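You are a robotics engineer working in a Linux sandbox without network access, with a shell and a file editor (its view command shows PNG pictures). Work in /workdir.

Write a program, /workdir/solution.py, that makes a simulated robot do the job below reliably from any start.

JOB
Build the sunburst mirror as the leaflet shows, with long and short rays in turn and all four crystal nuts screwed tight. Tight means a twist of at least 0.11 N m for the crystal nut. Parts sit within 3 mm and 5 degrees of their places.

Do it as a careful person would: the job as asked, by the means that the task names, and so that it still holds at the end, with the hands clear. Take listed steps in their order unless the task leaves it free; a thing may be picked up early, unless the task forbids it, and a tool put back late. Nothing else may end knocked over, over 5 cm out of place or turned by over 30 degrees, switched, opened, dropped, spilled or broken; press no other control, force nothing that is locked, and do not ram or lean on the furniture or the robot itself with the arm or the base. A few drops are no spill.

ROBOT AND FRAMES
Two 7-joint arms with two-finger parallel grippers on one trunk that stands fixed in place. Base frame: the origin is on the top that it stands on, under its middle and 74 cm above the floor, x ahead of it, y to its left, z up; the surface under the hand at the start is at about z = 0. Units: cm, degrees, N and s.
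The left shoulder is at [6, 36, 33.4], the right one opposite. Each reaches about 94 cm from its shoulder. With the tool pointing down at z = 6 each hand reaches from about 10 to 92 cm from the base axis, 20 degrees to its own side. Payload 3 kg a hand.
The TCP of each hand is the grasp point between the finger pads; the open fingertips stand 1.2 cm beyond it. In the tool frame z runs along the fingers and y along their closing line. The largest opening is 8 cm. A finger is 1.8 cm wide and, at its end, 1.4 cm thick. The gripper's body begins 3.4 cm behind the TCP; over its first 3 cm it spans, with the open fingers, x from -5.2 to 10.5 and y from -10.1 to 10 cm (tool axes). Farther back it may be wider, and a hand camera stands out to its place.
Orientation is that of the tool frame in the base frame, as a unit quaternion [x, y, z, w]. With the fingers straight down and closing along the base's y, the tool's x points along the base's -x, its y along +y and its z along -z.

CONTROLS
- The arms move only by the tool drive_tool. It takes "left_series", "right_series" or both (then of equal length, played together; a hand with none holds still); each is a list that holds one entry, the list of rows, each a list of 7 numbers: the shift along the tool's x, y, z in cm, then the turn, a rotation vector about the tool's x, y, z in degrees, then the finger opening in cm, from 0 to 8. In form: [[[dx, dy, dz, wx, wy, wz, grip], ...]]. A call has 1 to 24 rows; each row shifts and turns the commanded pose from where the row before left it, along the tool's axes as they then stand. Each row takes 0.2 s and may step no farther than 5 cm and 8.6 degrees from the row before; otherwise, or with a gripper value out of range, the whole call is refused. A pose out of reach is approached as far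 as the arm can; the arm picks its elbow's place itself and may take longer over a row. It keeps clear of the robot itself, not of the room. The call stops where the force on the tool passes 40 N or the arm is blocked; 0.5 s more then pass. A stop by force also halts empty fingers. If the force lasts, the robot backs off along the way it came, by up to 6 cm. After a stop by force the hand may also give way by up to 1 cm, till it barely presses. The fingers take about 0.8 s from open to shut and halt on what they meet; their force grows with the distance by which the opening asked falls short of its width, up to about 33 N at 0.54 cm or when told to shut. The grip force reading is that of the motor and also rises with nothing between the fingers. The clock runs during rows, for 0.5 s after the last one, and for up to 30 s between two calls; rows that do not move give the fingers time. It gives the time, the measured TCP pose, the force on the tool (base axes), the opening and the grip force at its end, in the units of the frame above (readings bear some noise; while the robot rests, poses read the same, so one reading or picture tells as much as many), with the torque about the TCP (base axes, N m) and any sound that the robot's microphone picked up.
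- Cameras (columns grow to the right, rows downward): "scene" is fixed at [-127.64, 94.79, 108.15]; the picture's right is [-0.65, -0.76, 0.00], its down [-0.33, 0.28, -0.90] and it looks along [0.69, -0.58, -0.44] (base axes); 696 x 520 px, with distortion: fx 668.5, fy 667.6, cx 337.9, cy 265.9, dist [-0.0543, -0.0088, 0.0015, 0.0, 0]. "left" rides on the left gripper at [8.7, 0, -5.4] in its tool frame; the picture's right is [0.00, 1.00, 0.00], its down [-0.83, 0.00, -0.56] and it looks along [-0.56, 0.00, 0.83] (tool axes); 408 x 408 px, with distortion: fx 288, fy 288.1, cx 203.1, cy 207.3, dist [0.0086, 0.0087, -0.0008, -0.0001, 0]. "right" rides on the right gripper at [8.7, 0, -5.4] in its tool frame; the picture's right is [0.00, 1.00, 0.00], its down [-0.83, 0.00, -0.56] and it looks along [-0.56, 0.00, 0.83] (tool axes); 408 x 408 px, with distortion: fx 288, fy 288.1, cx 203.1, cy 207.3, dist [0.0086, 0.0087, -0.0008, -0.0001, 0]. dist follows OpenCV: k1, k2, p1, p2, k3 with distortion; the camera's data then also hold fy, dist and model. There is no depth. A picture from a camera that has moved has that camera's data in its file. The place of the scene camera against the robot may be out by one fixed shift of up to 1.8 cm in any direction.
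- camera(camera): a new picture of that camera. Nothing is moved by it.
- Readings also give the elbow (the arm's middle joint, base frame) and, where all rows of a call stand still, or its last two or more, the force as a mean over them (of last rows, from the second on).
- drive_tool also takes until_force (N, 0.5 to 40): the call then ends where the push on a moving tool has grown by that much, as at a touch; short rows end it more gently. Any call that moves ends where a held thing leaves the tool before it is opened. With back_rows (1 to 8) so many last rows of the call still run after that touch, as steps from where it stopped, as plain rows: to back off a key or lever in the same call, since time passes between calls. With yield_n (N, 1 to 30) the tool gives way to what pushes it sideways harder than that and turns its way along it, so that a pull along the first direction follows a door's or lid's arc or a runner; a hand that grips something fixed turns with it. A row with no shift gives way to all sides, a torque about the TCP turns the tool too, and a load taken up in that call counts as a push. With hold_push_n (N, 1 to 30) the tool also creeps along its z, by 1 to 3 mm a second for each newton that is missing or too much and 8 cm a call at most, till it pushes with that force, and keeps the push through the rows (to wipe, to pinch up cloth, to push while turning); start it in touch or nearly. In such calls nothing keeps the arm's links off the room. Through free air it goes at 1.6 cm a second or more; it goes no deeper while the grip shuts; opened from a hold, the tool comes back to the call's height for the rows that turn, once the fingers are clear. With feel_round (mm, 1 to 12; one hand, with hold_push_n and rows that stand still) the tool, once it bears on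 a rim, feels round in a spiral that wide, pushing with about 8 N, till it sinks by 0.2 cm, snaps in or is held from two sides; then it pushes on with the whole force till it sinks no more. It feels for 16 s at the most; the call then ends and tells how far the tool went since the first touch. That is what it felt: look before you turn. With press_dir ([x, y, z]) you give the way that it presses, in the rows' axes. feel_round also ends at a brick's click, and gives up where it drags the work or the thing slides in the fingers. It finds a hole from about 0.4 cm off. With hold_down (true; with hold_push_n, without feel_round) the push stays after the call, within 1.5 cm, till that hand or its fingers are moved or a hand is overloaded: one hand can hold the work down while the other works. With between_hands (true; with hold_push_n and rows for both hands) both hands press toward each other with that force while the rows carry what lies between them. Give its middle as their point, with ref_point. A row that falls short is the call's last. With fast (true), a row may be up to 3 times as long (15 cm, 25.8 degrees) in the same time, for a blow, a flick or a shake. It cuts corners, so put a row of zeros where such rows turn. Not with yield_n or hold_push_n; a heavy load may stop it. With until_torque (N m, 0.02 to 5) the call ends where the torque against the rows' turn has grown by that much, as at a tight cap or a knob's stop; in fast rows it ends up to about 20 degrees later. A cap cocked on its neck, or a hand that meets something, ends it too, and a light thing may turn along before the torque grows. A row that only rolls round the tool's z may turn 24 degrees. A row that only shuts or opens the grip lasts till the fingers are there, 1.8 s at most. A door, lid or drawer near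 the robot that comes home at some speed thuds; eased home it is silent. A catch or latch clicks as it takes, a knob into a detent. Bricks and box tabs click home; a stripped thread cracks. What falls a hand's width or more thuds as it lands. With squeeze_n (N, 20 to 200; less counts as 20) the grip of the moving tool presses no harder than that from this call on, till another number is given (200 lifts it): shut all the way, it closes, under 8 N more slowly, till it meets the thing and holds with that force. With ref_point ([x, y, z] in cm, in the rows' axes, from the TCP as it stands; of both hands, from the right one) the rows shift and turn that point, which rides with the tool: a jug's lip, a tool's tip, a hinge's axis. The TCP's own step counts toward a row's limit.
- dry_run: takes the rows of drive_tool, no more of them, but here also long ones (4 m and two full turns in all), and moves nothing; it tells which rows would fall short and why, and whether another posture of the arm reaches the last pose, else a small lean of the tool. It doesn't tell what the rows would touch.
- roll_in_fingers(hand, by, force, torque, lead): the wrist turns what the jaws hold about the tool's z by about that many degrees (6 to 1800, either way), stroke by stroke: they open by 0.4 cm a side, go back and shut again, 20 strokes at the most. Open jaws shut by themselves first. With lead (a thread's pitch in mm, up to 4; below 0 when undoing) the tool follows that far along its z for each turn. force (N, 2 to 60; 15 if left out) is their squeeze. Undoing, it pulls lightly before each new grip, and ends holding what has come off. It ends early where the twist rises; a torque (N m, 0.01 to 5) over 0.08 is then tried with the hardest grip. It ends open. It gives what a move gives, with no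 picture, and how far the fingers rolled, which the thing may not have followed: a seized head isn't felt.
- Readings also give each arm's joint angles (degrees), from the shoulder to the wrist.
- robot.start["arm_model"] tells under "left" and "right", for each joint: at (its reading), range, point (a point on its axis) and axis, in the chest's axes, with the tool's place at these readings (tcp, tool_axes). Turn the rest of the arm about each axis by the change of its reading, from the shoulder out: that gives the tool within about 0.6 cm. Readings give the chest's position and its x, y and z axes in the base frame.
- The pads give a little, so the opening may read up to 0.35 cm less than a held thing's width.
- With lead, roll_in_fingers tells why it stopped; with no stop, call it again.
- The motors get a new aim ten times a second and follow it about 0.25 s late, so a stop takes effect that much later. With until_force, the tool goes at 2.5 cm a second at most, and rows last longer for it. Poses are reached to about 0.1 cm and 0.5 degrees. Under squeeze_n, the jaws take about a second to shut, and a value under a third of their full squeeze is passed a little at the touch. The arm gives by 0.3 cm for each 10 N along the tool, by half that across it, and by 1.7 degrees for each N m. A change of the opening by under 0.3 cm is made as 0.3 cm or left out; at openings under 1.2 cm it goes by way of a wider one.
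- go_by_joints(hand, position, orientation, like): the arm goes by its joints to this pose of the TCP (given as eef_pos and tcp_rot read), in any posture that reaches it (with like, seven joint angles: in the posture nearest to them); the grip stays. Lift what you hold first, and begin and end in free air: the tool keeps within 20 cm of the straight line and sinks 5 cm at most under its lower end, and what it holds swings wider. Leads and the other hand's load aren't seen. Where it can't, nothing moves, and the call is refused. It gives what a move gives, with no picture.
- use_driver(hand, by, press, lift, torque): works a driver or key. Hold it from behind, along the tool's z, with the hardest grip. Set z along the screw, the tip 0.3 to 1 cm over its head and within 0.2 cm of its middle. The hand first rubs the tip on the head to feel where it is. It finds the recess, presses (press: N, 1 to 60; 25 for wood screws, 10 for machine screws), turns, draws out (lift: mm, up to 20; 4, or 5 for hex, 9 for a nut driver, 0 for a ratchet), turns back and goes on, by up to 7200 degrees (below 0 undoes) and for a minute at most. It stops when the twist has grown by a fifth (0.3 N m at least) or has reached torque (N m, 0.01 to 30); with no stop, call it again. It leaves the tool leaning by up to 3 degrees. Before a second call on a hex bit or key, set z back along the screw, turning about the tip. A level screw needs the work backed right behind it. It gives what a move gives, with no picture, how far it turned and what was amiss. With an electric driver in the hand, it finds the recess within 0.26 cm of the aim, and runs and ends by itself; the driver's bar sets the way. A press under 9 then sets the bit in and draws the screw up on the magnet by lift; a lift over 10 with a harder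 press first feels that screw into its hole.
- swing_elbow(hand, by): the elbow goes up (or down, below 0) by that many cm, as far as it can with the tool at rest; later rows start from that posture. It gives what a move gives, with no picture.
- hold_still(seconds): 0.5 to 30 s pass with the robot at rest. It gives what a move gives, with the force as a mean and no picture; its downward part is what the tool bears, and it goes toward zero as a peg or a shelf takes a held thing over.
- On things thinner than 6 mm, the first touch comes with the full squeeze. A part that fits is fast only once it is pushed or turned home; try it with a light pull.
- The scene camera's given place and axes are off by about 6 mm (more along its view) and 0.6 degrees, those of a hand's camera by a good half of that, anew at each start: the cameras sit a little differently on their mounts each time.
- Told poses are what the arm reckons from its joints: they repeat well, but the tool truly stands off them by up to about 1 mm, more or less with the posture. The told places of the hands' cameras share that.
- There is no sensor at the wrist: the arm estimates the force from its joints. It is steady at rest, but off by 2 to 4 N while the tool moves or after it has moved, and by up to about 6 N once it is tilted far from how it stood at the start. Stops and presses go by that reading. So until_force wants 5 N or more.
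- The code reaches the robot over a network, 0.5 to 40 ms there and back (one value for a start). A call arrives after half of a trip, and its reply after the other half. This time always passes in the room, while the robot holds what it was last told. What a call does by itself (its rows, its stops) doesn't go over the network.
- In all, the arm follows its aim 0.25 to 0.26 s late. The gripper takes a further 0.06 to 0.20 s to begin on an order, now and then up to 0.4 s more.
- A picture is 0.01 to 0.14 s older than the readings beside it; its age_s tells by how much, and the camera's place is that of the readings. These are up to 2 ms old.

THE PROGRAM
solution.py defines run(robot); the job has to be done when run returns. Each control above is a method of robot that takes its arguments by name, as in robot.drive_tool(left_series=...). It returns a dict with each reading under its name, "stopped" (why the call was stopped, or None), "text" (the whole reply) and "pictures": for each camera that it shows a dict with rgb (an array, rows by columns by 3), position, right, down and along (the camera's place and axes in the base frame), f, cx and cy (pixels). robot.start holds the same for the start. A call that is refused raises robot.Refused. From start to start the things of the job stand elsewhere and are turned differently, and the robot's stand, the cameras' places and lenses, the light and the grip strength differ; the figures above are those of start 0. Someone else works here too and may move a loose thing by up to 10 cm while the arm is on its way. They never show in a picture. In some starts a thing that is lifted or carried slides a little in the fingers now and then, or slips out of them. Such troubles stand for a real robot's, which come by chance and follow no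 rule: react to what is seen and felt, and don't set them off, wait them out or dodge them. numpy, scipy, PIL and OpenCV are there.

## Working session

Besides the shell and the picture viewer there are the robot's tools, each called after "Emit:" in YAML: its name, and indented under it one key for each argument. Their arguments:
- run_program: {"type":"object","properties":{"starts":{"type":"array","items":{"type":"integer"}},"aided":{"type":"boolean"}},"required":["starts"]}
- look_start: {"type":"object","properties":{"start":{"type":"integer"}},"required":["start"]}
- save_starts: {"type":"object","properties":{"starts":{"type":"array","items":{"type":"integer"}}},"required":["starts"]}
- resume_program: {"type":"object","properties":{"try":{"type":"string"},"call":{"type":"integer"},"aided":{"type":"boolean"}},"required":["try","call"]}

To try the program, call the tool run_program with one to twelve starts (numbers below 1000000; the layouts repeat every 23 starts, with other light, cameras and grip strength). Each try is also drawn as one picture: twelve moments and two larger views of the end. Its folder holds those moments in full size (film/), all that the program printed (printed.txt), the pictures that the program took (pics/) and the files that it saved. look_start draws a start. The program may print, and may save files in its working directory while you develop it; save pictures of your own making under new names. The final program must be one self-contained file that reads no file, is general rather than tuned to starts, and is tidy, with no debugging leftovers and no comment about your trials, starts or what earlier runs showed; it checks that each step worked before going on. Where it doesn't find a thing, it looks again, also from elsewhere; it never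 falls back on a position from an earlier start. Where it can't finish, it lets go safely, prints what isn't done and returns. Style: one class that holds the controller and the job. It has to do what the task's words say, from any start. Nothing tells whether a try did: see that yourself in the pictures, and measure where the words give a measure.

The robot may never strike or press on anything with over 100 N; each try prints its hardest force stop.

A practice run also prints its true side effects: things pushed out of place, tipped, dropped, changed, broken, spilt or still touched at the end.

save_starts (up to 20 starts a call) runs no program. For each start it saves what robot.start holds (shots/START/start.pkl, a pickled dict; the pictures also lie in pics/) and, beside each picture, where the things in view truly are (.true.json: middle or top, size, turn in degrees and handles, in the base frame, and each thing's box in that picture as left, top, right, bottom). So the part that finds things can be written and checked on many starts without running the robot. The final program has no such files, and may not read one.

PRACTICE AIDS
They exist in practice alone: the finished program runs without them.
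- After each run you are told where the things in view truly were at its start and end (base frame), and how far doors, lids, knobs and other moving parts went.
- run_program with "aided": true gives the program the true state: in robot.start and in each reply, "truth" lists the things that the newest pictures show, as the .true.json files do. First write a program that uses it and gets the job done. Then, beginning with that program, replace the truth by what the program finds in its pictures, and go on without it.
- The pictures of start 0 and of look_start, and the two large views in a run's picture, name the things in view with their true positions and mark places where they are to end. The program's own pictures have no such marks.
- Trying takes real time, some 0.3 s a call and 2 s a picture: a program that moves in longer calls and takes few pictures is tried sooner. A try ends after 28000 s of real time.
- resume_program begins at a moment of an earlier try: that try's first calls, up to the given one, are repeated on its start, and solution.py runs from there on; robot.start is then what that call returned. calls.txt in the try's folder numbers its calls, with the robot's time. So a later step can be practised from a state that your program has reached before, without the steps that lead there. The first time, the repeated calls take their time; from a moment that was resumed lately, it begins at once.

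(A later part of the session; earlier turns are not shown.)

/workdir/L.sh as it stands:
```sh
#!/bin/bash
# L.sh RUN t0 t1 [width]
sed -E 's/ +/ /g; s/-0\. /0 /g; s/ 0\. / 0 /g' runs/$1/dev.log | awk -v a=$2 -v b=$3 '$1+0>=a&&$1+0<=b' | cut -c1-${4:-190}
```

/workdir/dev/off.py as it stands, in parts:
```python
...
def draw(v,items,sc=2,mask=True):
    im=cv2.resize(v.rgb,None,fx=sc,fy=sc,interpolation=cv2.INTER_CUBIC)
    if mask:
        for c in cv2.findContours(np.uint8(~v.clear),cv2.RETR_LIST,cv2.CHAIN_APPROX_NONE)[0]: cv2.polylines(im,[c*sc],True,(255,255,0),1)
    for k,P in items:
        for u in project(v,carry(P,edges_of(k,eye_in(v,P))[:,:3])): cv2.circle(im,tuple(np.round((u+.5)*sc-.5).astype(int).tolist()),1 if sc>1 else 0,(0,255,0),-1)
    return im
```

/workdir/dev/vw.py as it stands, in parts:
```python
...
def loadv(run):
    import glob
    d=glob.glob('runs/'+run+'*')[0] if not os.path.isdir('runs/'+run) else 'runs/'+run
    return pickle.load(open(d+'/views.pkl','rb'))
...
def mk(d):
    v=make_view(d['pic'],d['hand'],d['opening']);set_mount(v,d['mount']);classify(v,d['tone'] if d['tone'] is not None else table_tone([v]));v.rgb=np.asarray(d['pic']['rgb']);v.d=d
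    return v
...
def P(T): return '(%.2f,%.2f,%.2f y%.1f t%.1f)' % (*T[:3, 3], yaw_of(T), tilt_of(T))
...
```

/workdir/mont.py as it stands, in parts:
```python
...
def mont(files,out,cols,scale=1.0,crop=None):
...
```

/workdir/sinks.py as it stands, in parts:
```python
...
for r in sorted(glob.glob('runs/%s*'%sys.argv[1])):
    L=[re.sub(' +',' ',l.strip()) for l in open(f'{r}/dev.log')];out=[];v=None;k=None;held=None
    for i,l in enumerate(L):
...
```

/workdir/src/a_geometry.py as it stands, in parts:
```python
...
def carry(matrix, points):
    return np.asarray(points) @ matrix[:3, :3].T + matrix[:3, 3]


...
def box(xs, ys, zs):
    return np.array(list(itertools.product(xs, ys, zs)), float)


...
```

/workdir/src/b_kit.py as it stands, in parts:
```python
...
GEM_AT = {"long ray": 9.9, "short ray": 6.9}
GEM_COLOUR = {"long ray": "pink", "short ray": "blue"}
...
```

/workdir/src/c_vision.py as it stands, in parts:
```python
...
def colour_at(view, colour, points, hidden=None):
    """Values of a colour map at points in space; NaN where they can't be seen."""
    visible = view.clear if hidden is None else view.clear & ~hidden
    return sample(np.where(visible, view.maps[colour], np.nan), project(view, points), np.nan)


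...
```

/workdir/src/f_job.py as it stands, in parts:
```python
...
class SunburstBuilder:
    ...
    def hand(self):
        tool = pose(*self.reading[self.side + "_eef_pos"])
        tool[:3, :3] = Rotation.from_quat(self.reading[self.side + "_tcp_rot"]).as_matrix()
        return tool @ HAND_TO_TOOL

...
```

View /workdir/v/a.png

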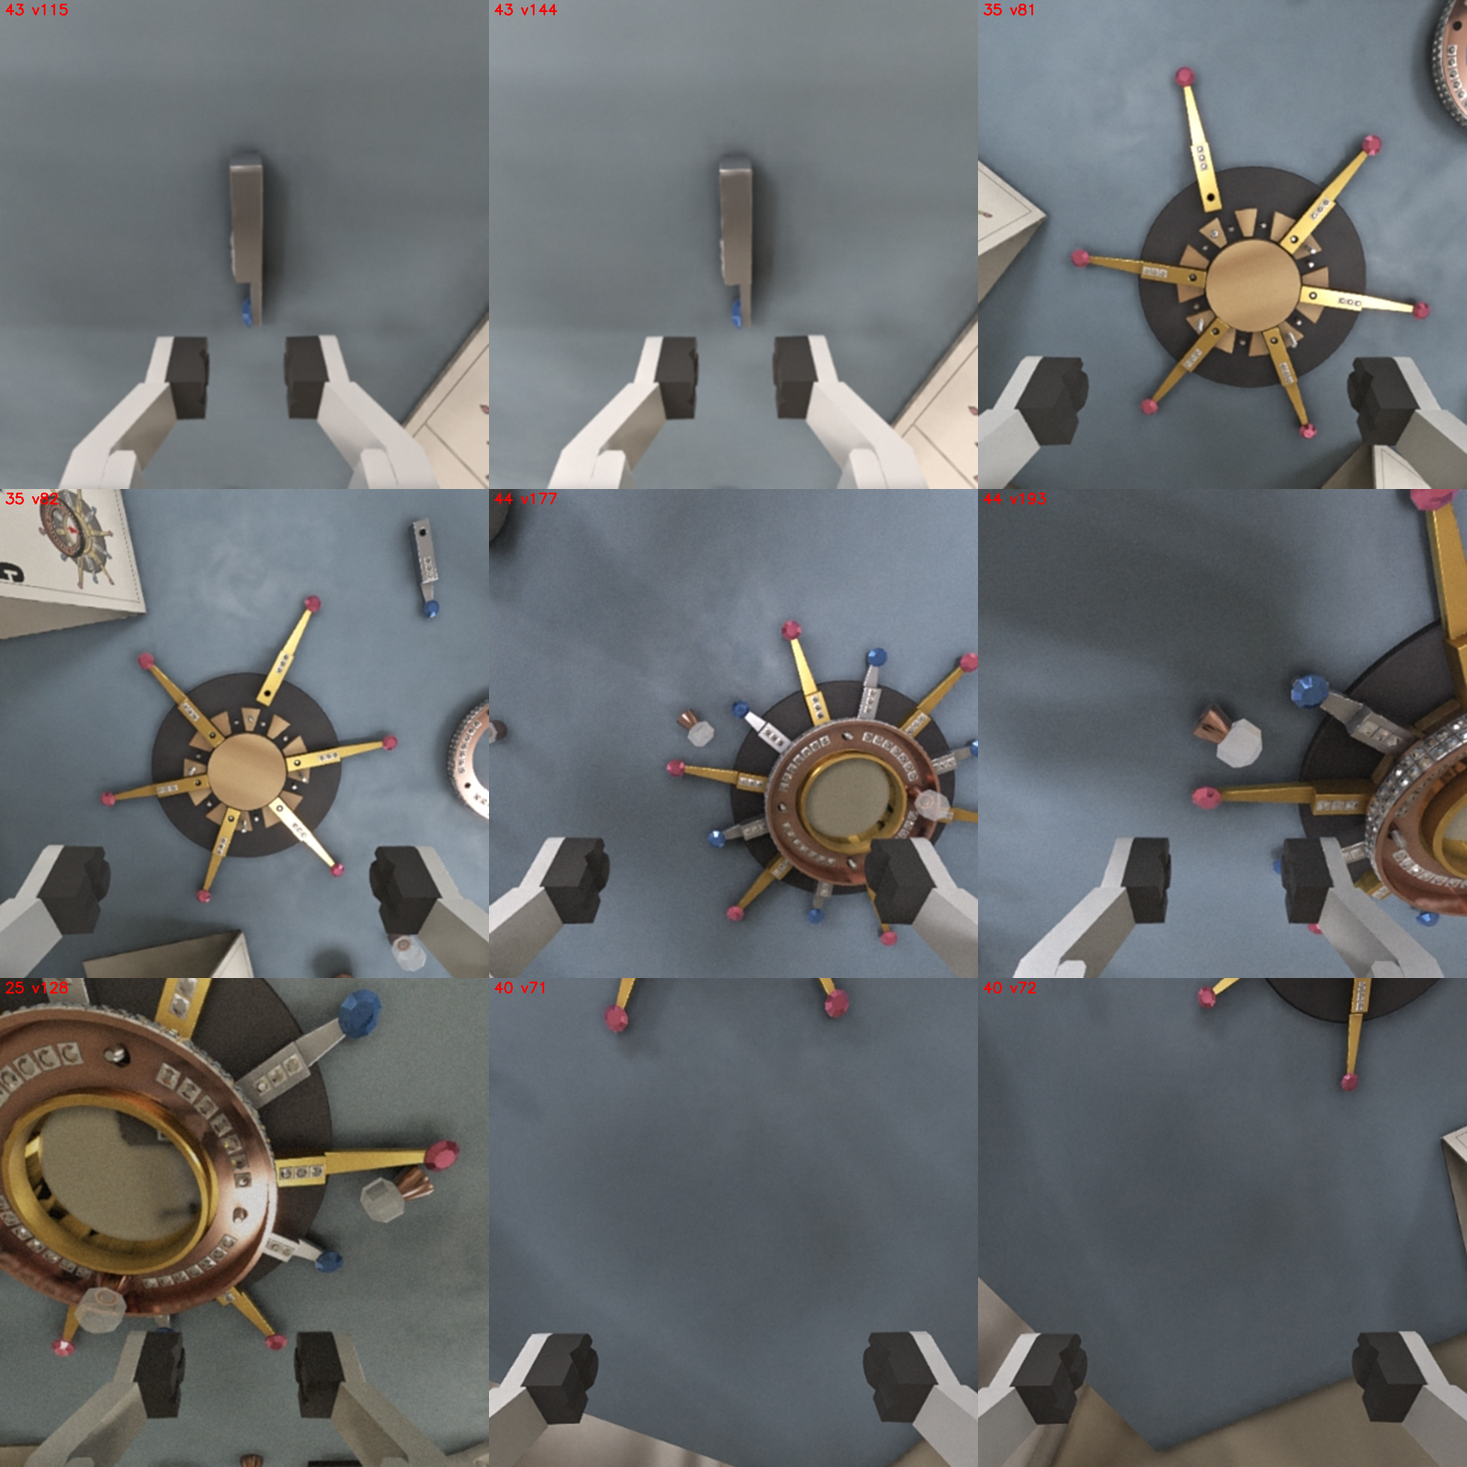

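```bash
cd /workdir; export OMP_NUM_THREADS=1 OPENBLAS_NUM_THREADS=1; cat > /tmp/z.py <<'E'
__name__='x'
exec(open('dev/vw.py').read())
ims=[]
for r,i,c in (('017_start43',115,(205,200)),('017_start43',113,None),('017_start44',193,(200,210)),('017_start44',194,None),('017_start25',128,(335,180)),('016_start35','t603.4',None)):
    V=loadv(r)
    if isinstance(i,str): i=next(k for k,d in enumerate(V) if d['time']>=float(i[1:]))
    v=mk(V[i]);print(r,i,P(v.hand))
    im=v.rgb if c is None else v.rgb[max(0,c[1]-90):c[1]+90,max(0,min(228,c[0]-90)):min(228,c[0]-90)+180]
    ims.append(cv2.resize(im,(720,720),interpolation=cv2.INTER_CUBIC))
mont(ims,'v/a.png',3,.75)
E
python /tmp/z.py; ./L.sh 017_start43 575 612 150 | head -40
```

```text
017_start43 115 (40.07,37.28,7.51 y-85.8 t0.3)
017_start43 113 (25.49,84.15,33.96 y67.8 t15.0)
017_start44 193 (26.06,-7.01,8.89 y-72.0 t0.4)
017_start44 194 (28.17,-11.51,22.06 y-65.3 t24.6)
017_start25 128 (29.40,-2.11,11.09 y86.5 t0.5)
016_start35 108 (47.11,-8.05,20.05 y34.1 t25.2)
 576.0 .381 drive 15 (40.79,45.23,3.71 y-91.5 t0.4) w0.00 F [0.1, -0.4, -0.6] T 0.01 q [ 14 6 161 -99] stopped in row 11 (left hand): the held thing l
 577.3 .382 drive 4 (40.73,45.25,7.69 y-91.5 t0.3) w0.00 F [0.5, 1.3, -1.2] T -0.07 q [ 5 12 163 -104] 
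 577.3 search (40.86,48.25,2.16 y-91.5 t0.4)
 581.8 .383 drive 20 (45.69,49.87,21.98 y19.0 t25.2) w0.00 F [-1.1, -0.7, 0.2] T 0.04 q [ 2 7 131 0] 
 583.5 .384 drive 2 (45.69,49.86,21.97 y19.0 t25.2) w7.99 F [-1.1, -0.7, 0.3] T 0.05 q [ 2 7 131 0] 
 583.5 look v99
 583.5 fit disc q0.93 n141 d [ 0.02 0.13 0.02 0 -0.01 -0.15] (42.87,64.31,0.02 y57.4 t0.0) 
 586.0 .386 drive 8 (45.53,49.93,28.05 y59.6 t24.9) w7.99 F [-0.3, -0.3, 0.5] T -0.09 q [ -6 4 132 28] 
 586.9 .387 drive 2 (45.53,49.92,28.03 y59.5 t24.9) w7.99 F [-0.3, -0.3, 0.7] T -0.07 q [ -6 4 132 28] 
 586.9 look v100
 586.9 fit disc q0.98 n122 d [-0.06 0.04 0 -0.01 -0.01 0.08] (42.80,64.28,0.00 y57.4 t0.0) 
 590.6 .389 drive 14 (45.54,49.88,28.04 y-20.6 t24.6) w7.99 F [1.4, 0.9, 0.8] T 0.16 q [ -6 8 132 -29] 
 591.5 .390 drive 2 (45.53,49.89,28.03 y-20.6 t24.6) w7.99 F [1.3, 0.8, 0.8] T 0.16 q [ -6 8 132 -29] 
 591.5 look v101
 591.5 fit disc q0.94 n190 d [ 0.07 -0.03 0 -0.02 -0.02 -0.01] (42.86,64.32,0.00 y57.4 t0.0) 
 591.5 rise
 594.0 .392 drive 8 (48.54,50.96,32.99 y19.5 t20.4) w7.99 F [0.2, -0.7, 0.0] T -0.05 q [ -4 5 121 0] 
 594.9 .393 drive 2 (48.54,50.95,32.99 y19.5 t20.4) w7.99 F [0.0, -0.8, 0.0] T -0.05 q [ -4 5 121 0] 
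 597.0 .394 go_by (12.29,71.50,31.01 y79.9 t27.1) w7.99 F [-0.8, 0.2, 1.1] T 0.04 q [-14 -2 135 0] 
 598.0 .395 hold_ (12.32,71.50,31.01 y79.8 t27.1) w7.99 F [-0.7, 0.5, 1.5] T 0.06 q [-14 -2 135 0] 
 598.0 look v102
 600.4 .397 go_by (29.99,62.82,30.98 y48.1 t27.2) w7.99 F [-0.4, 0.5, 1.7] T 0.04 q [-14 -1 135 0] 
 601.4 .398 hold_ (30.00,62.82,30.99 y48.1 t27.2) w7.99 F [-0.5, 0.2, 1.9] T 0.04 q [-14 -1 135 0] 
 601.4 look v103
 603.0 .400 go_by (40.60,45.90,31.00 y16.0 t27.2) w7.99 F [-1.0, 1.2, 0.9] T 0.06 q [-14 0 135 0] 
 604.0 .401 hold_ (40.57,45.97,30.95 y16.0 t27.1) w7.99 F [-1.3, 1.3, 0.8] T 0.06 q [-14 0 135 0] 
 604.0 look v104
 605.7 .403 go_by (40.59,26.11,31.01 y-16.3 t27.2) w7.99 F [0.1, 0.2, 1.6] T -0.02 q [-14 1 135 0] 
 606.8 .404 hold_ (40.60,26.15,31.01 y-16.2 t27.2) w7.99 F [0.2, 0.0, 1.5] T -0.02 q [-14 1 135 0] 
 606.8 look v105
 609.1 .406 go_by (30.15,9.33,30.98 y-48.1 t27.1) w7.99 F [1.7, -0.2, 0.0] T 0.12 q [-14 2 135 0] 
 610.1 .407 hold_ (30.15,9.33,30.98 y-48.1 t27.1) w7.99 F [1.7, 0.0, 0.1] T 0.13 q [-14 2 135 0] 
 610.1 look v106
 611.7 .409 go_by (13.41,0.83,31.00 y-78.1 t27.1) w7.99 F [1.6, 0.2, -0.1] T 0.09 q [-14 3 135 0] 
```

View /workdir/v/a.png

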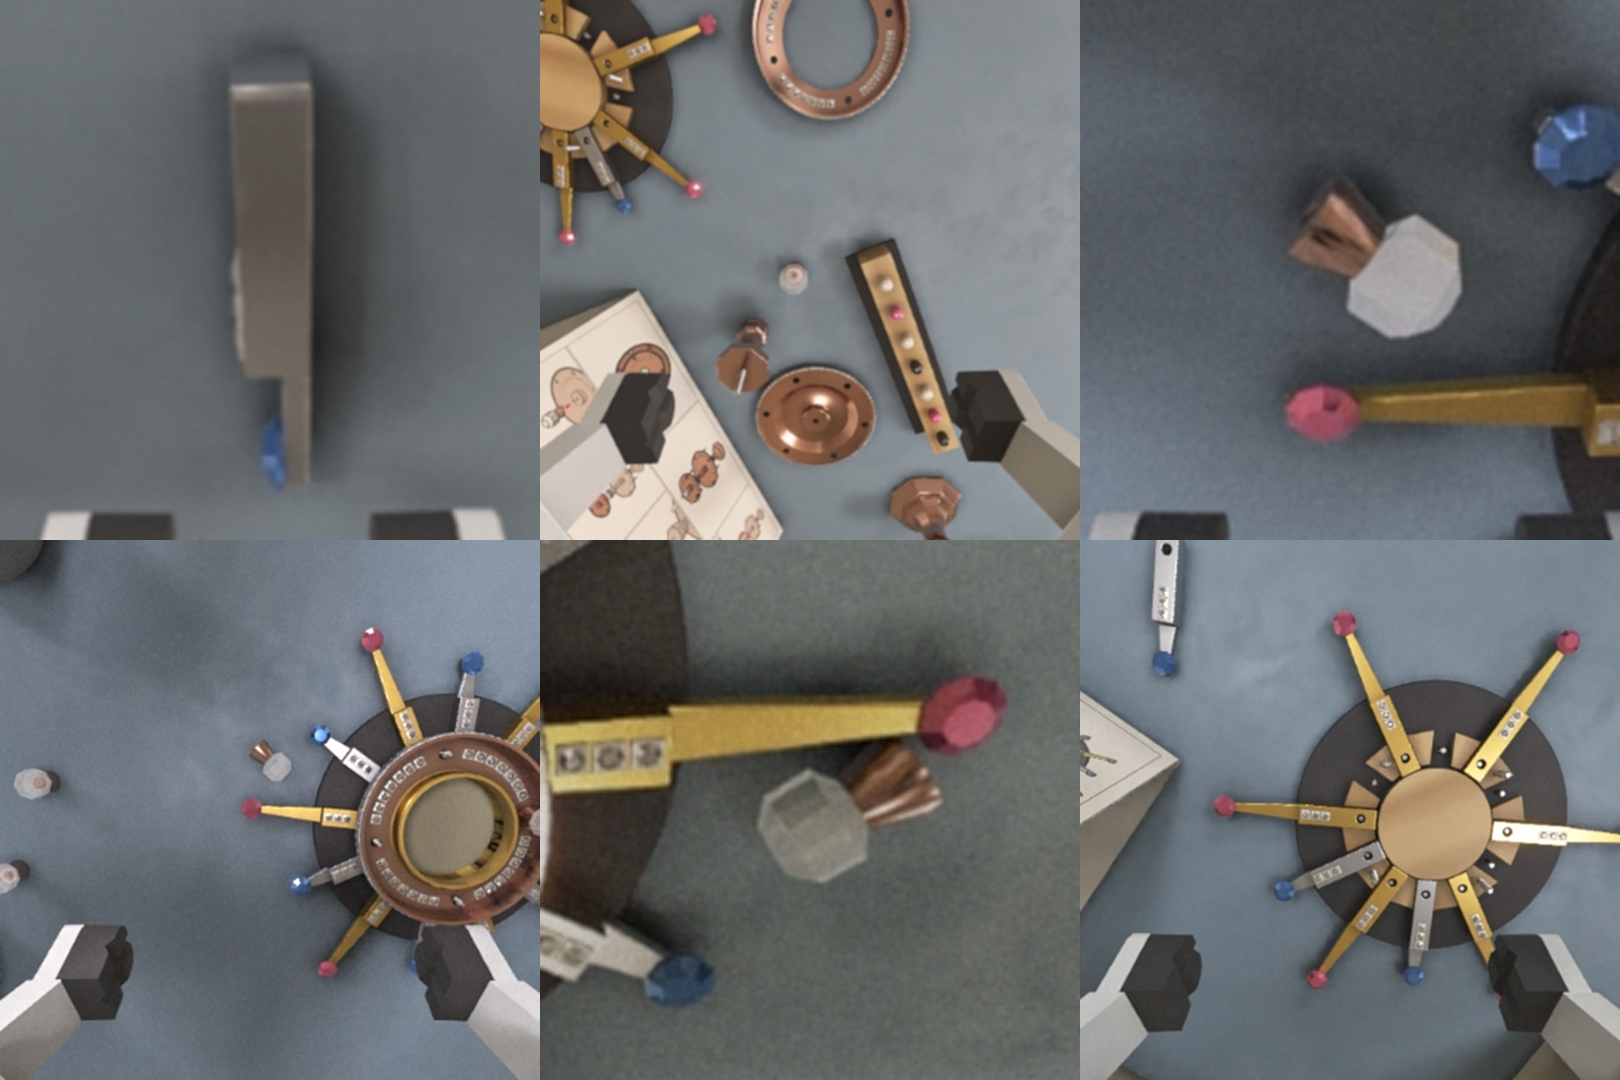

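```bash
cd /workdir; export OMP_NUM_THREADS=1 OPENBLAS_NUM_THREADS=1; grep -c "<check_seated False" runs/01[67]_start*/dev.log | tr '\n' ' ' | sed 's/runs\///g; s/\/dev.log//g'; echo; grep -h -B4 "<check_seated False" runs/017_start*/dev.log | grep -E "fit|<check" | cut -c1-130 | head -30
cat > /tmp/roll.py <<'E'
__name__='x'
exec(open('dev/vw.py').read())
R={k:[] for k in GEM_AT}
for d in sorted(glob.glob('runs/017_start*'))+sorted(glob.glob('runs/016_start*')):
    V=loadv(d[5:]);last=None
    for i,e in enumerate(V):
        h=e['held']
        if h and h.kind in GEM_AT and e['opening']>1 and i%3==0:
            v=mk(e);T=v.hand@h.grip;g=GEM_AT[h.kind]
            pts=np.array([carry(T,box(np.linspace(g-1.5,g+1.5,25),[y],[0.8])) for y in (-.45,0,.45)])
            c=np.nan_to_num(colour_at(v,GEM_COLOUR[h.kind],pts))
            R[h.kind].append((c.mean(1).min(),d[5:],i,c.mean(1).round(2)))
for k in R:
    R[k].sort(key=lambda r:r[0]);print(k,len(R[k]),np.percentile([r[0] for r in R[k]],[5,25,50,95]));[print(r) for r in R[k][:6]]
E
python /tmp/roll.py
```

```text
016_start24:0 016_start25:0 016_start27:1 016_start29:0 016_start30:0 016_start31:0 016_start35:0 016_start38:0 016_start39:0 016_start40:0 016_start43:0 016_start44:0 017_start25:1 017_start35:0 017_start38:0 017_start39:0 017_start40:0 017_start43:0 017_start44:0 017_start46:0 017_start49:0 017_start51:0 017_start55:0 017_start59:0 
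 879.8       fit disc q0.89 n131 d [-0.09 -0.1   0.01 -0.    0.    0.51] (35.00,-3.90,0.01 y59.1 t0.0) 
 879.8       fit nut q0.50 n58 d [-0.05  0.09 -0.   -0.    0.   -0.1 ] (29.54,-2.44,2.63 y164.0 t0.0) 
 879.8     <check_seated False cpu0
long ray 164 [0.   0.   0.37 0.47]
(np.float32(0.0), '017_start25', 57, array([0., 0., 0.], dtype=float32))
(np.float32(0.0), '017_start25', 60, array([0., 0., 0.], dtype=float32))
(np.float32(0.0), '017_start25', 66, array([0., 0., 0.], dtype=float32))
(np.float32(0.0), '017_start35', 27, array([0., 0., 0.], dtype=float32))
(np.float32(0.0), '017_start35', 72, array([0., 0., 0.], dtype=float32))
(np.float32(0.0), '017_start38', 54, array([0., 0., 0.], dtype=float32))
short ray 150 [0.   0.03 0.24 0.43]
(np.float32(0.0), '017_start25', 75, array([0.49, 0.52, 0.  ], dtype=float32))
(np.float32(0.0), '017_start25', 81, array([0.44, 0.56, 0.  ], dtype=float32))
(np.float32(0.0), '017_start25', 105, array([0.48, 0.52, 0.  ], dtype=float32))
(np.float32(0.0), '017_start38', 96, array([0.52, 0.57, 0.  ], dtype=float32))
(np.float32(0.0), '017_start43', 87, array([0.  , 0.59, 0.49], dtype=float32))
(np.float32(0.0), '017_start44', 93, array([0.  , 0.36, 0.34], dtype=float32))
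```

```bash
cd /workdir; export OMP_NUM_THREADS=1 OPENBLAS_NUM_THREADS=1; cat > /tmp/z.py <<'E'
__name__='x'
exec(open('dev/vw.py').read())
ims=[]
for r,i in (('017_start25',57),('017_start25',75),('017_start38',54),('017_start43',87),('017_start38',57),('017_start38',90)):
    V=loadv(r);v=mk(V[i]);print(r,i,V[i]['held'] and P(V[i]['held'].grip))
    im=draw(v,[],3,True)[450:1150,262:962]
    ims.append(im)
mont(ims,'v/a.png',3,.7)
E
python /tmp/z.py
```

```text
017_start25 57 (-2.60,0.06,-2.26 y-0.2 t12.6)
017_start25 75 (-2.96,0.06,-1.54 y-0.0 t0.6)
017_start38 54 (-2.64,0.00,-2.30 y0.0 t12.0)
017_start43 87 (-2.97,-0.02,-1.53 y-0.0 t0.5)
017_start38 57 None
017_start38 90 (-3.09,0.02,-1.45 y0.2 t0.7)
```

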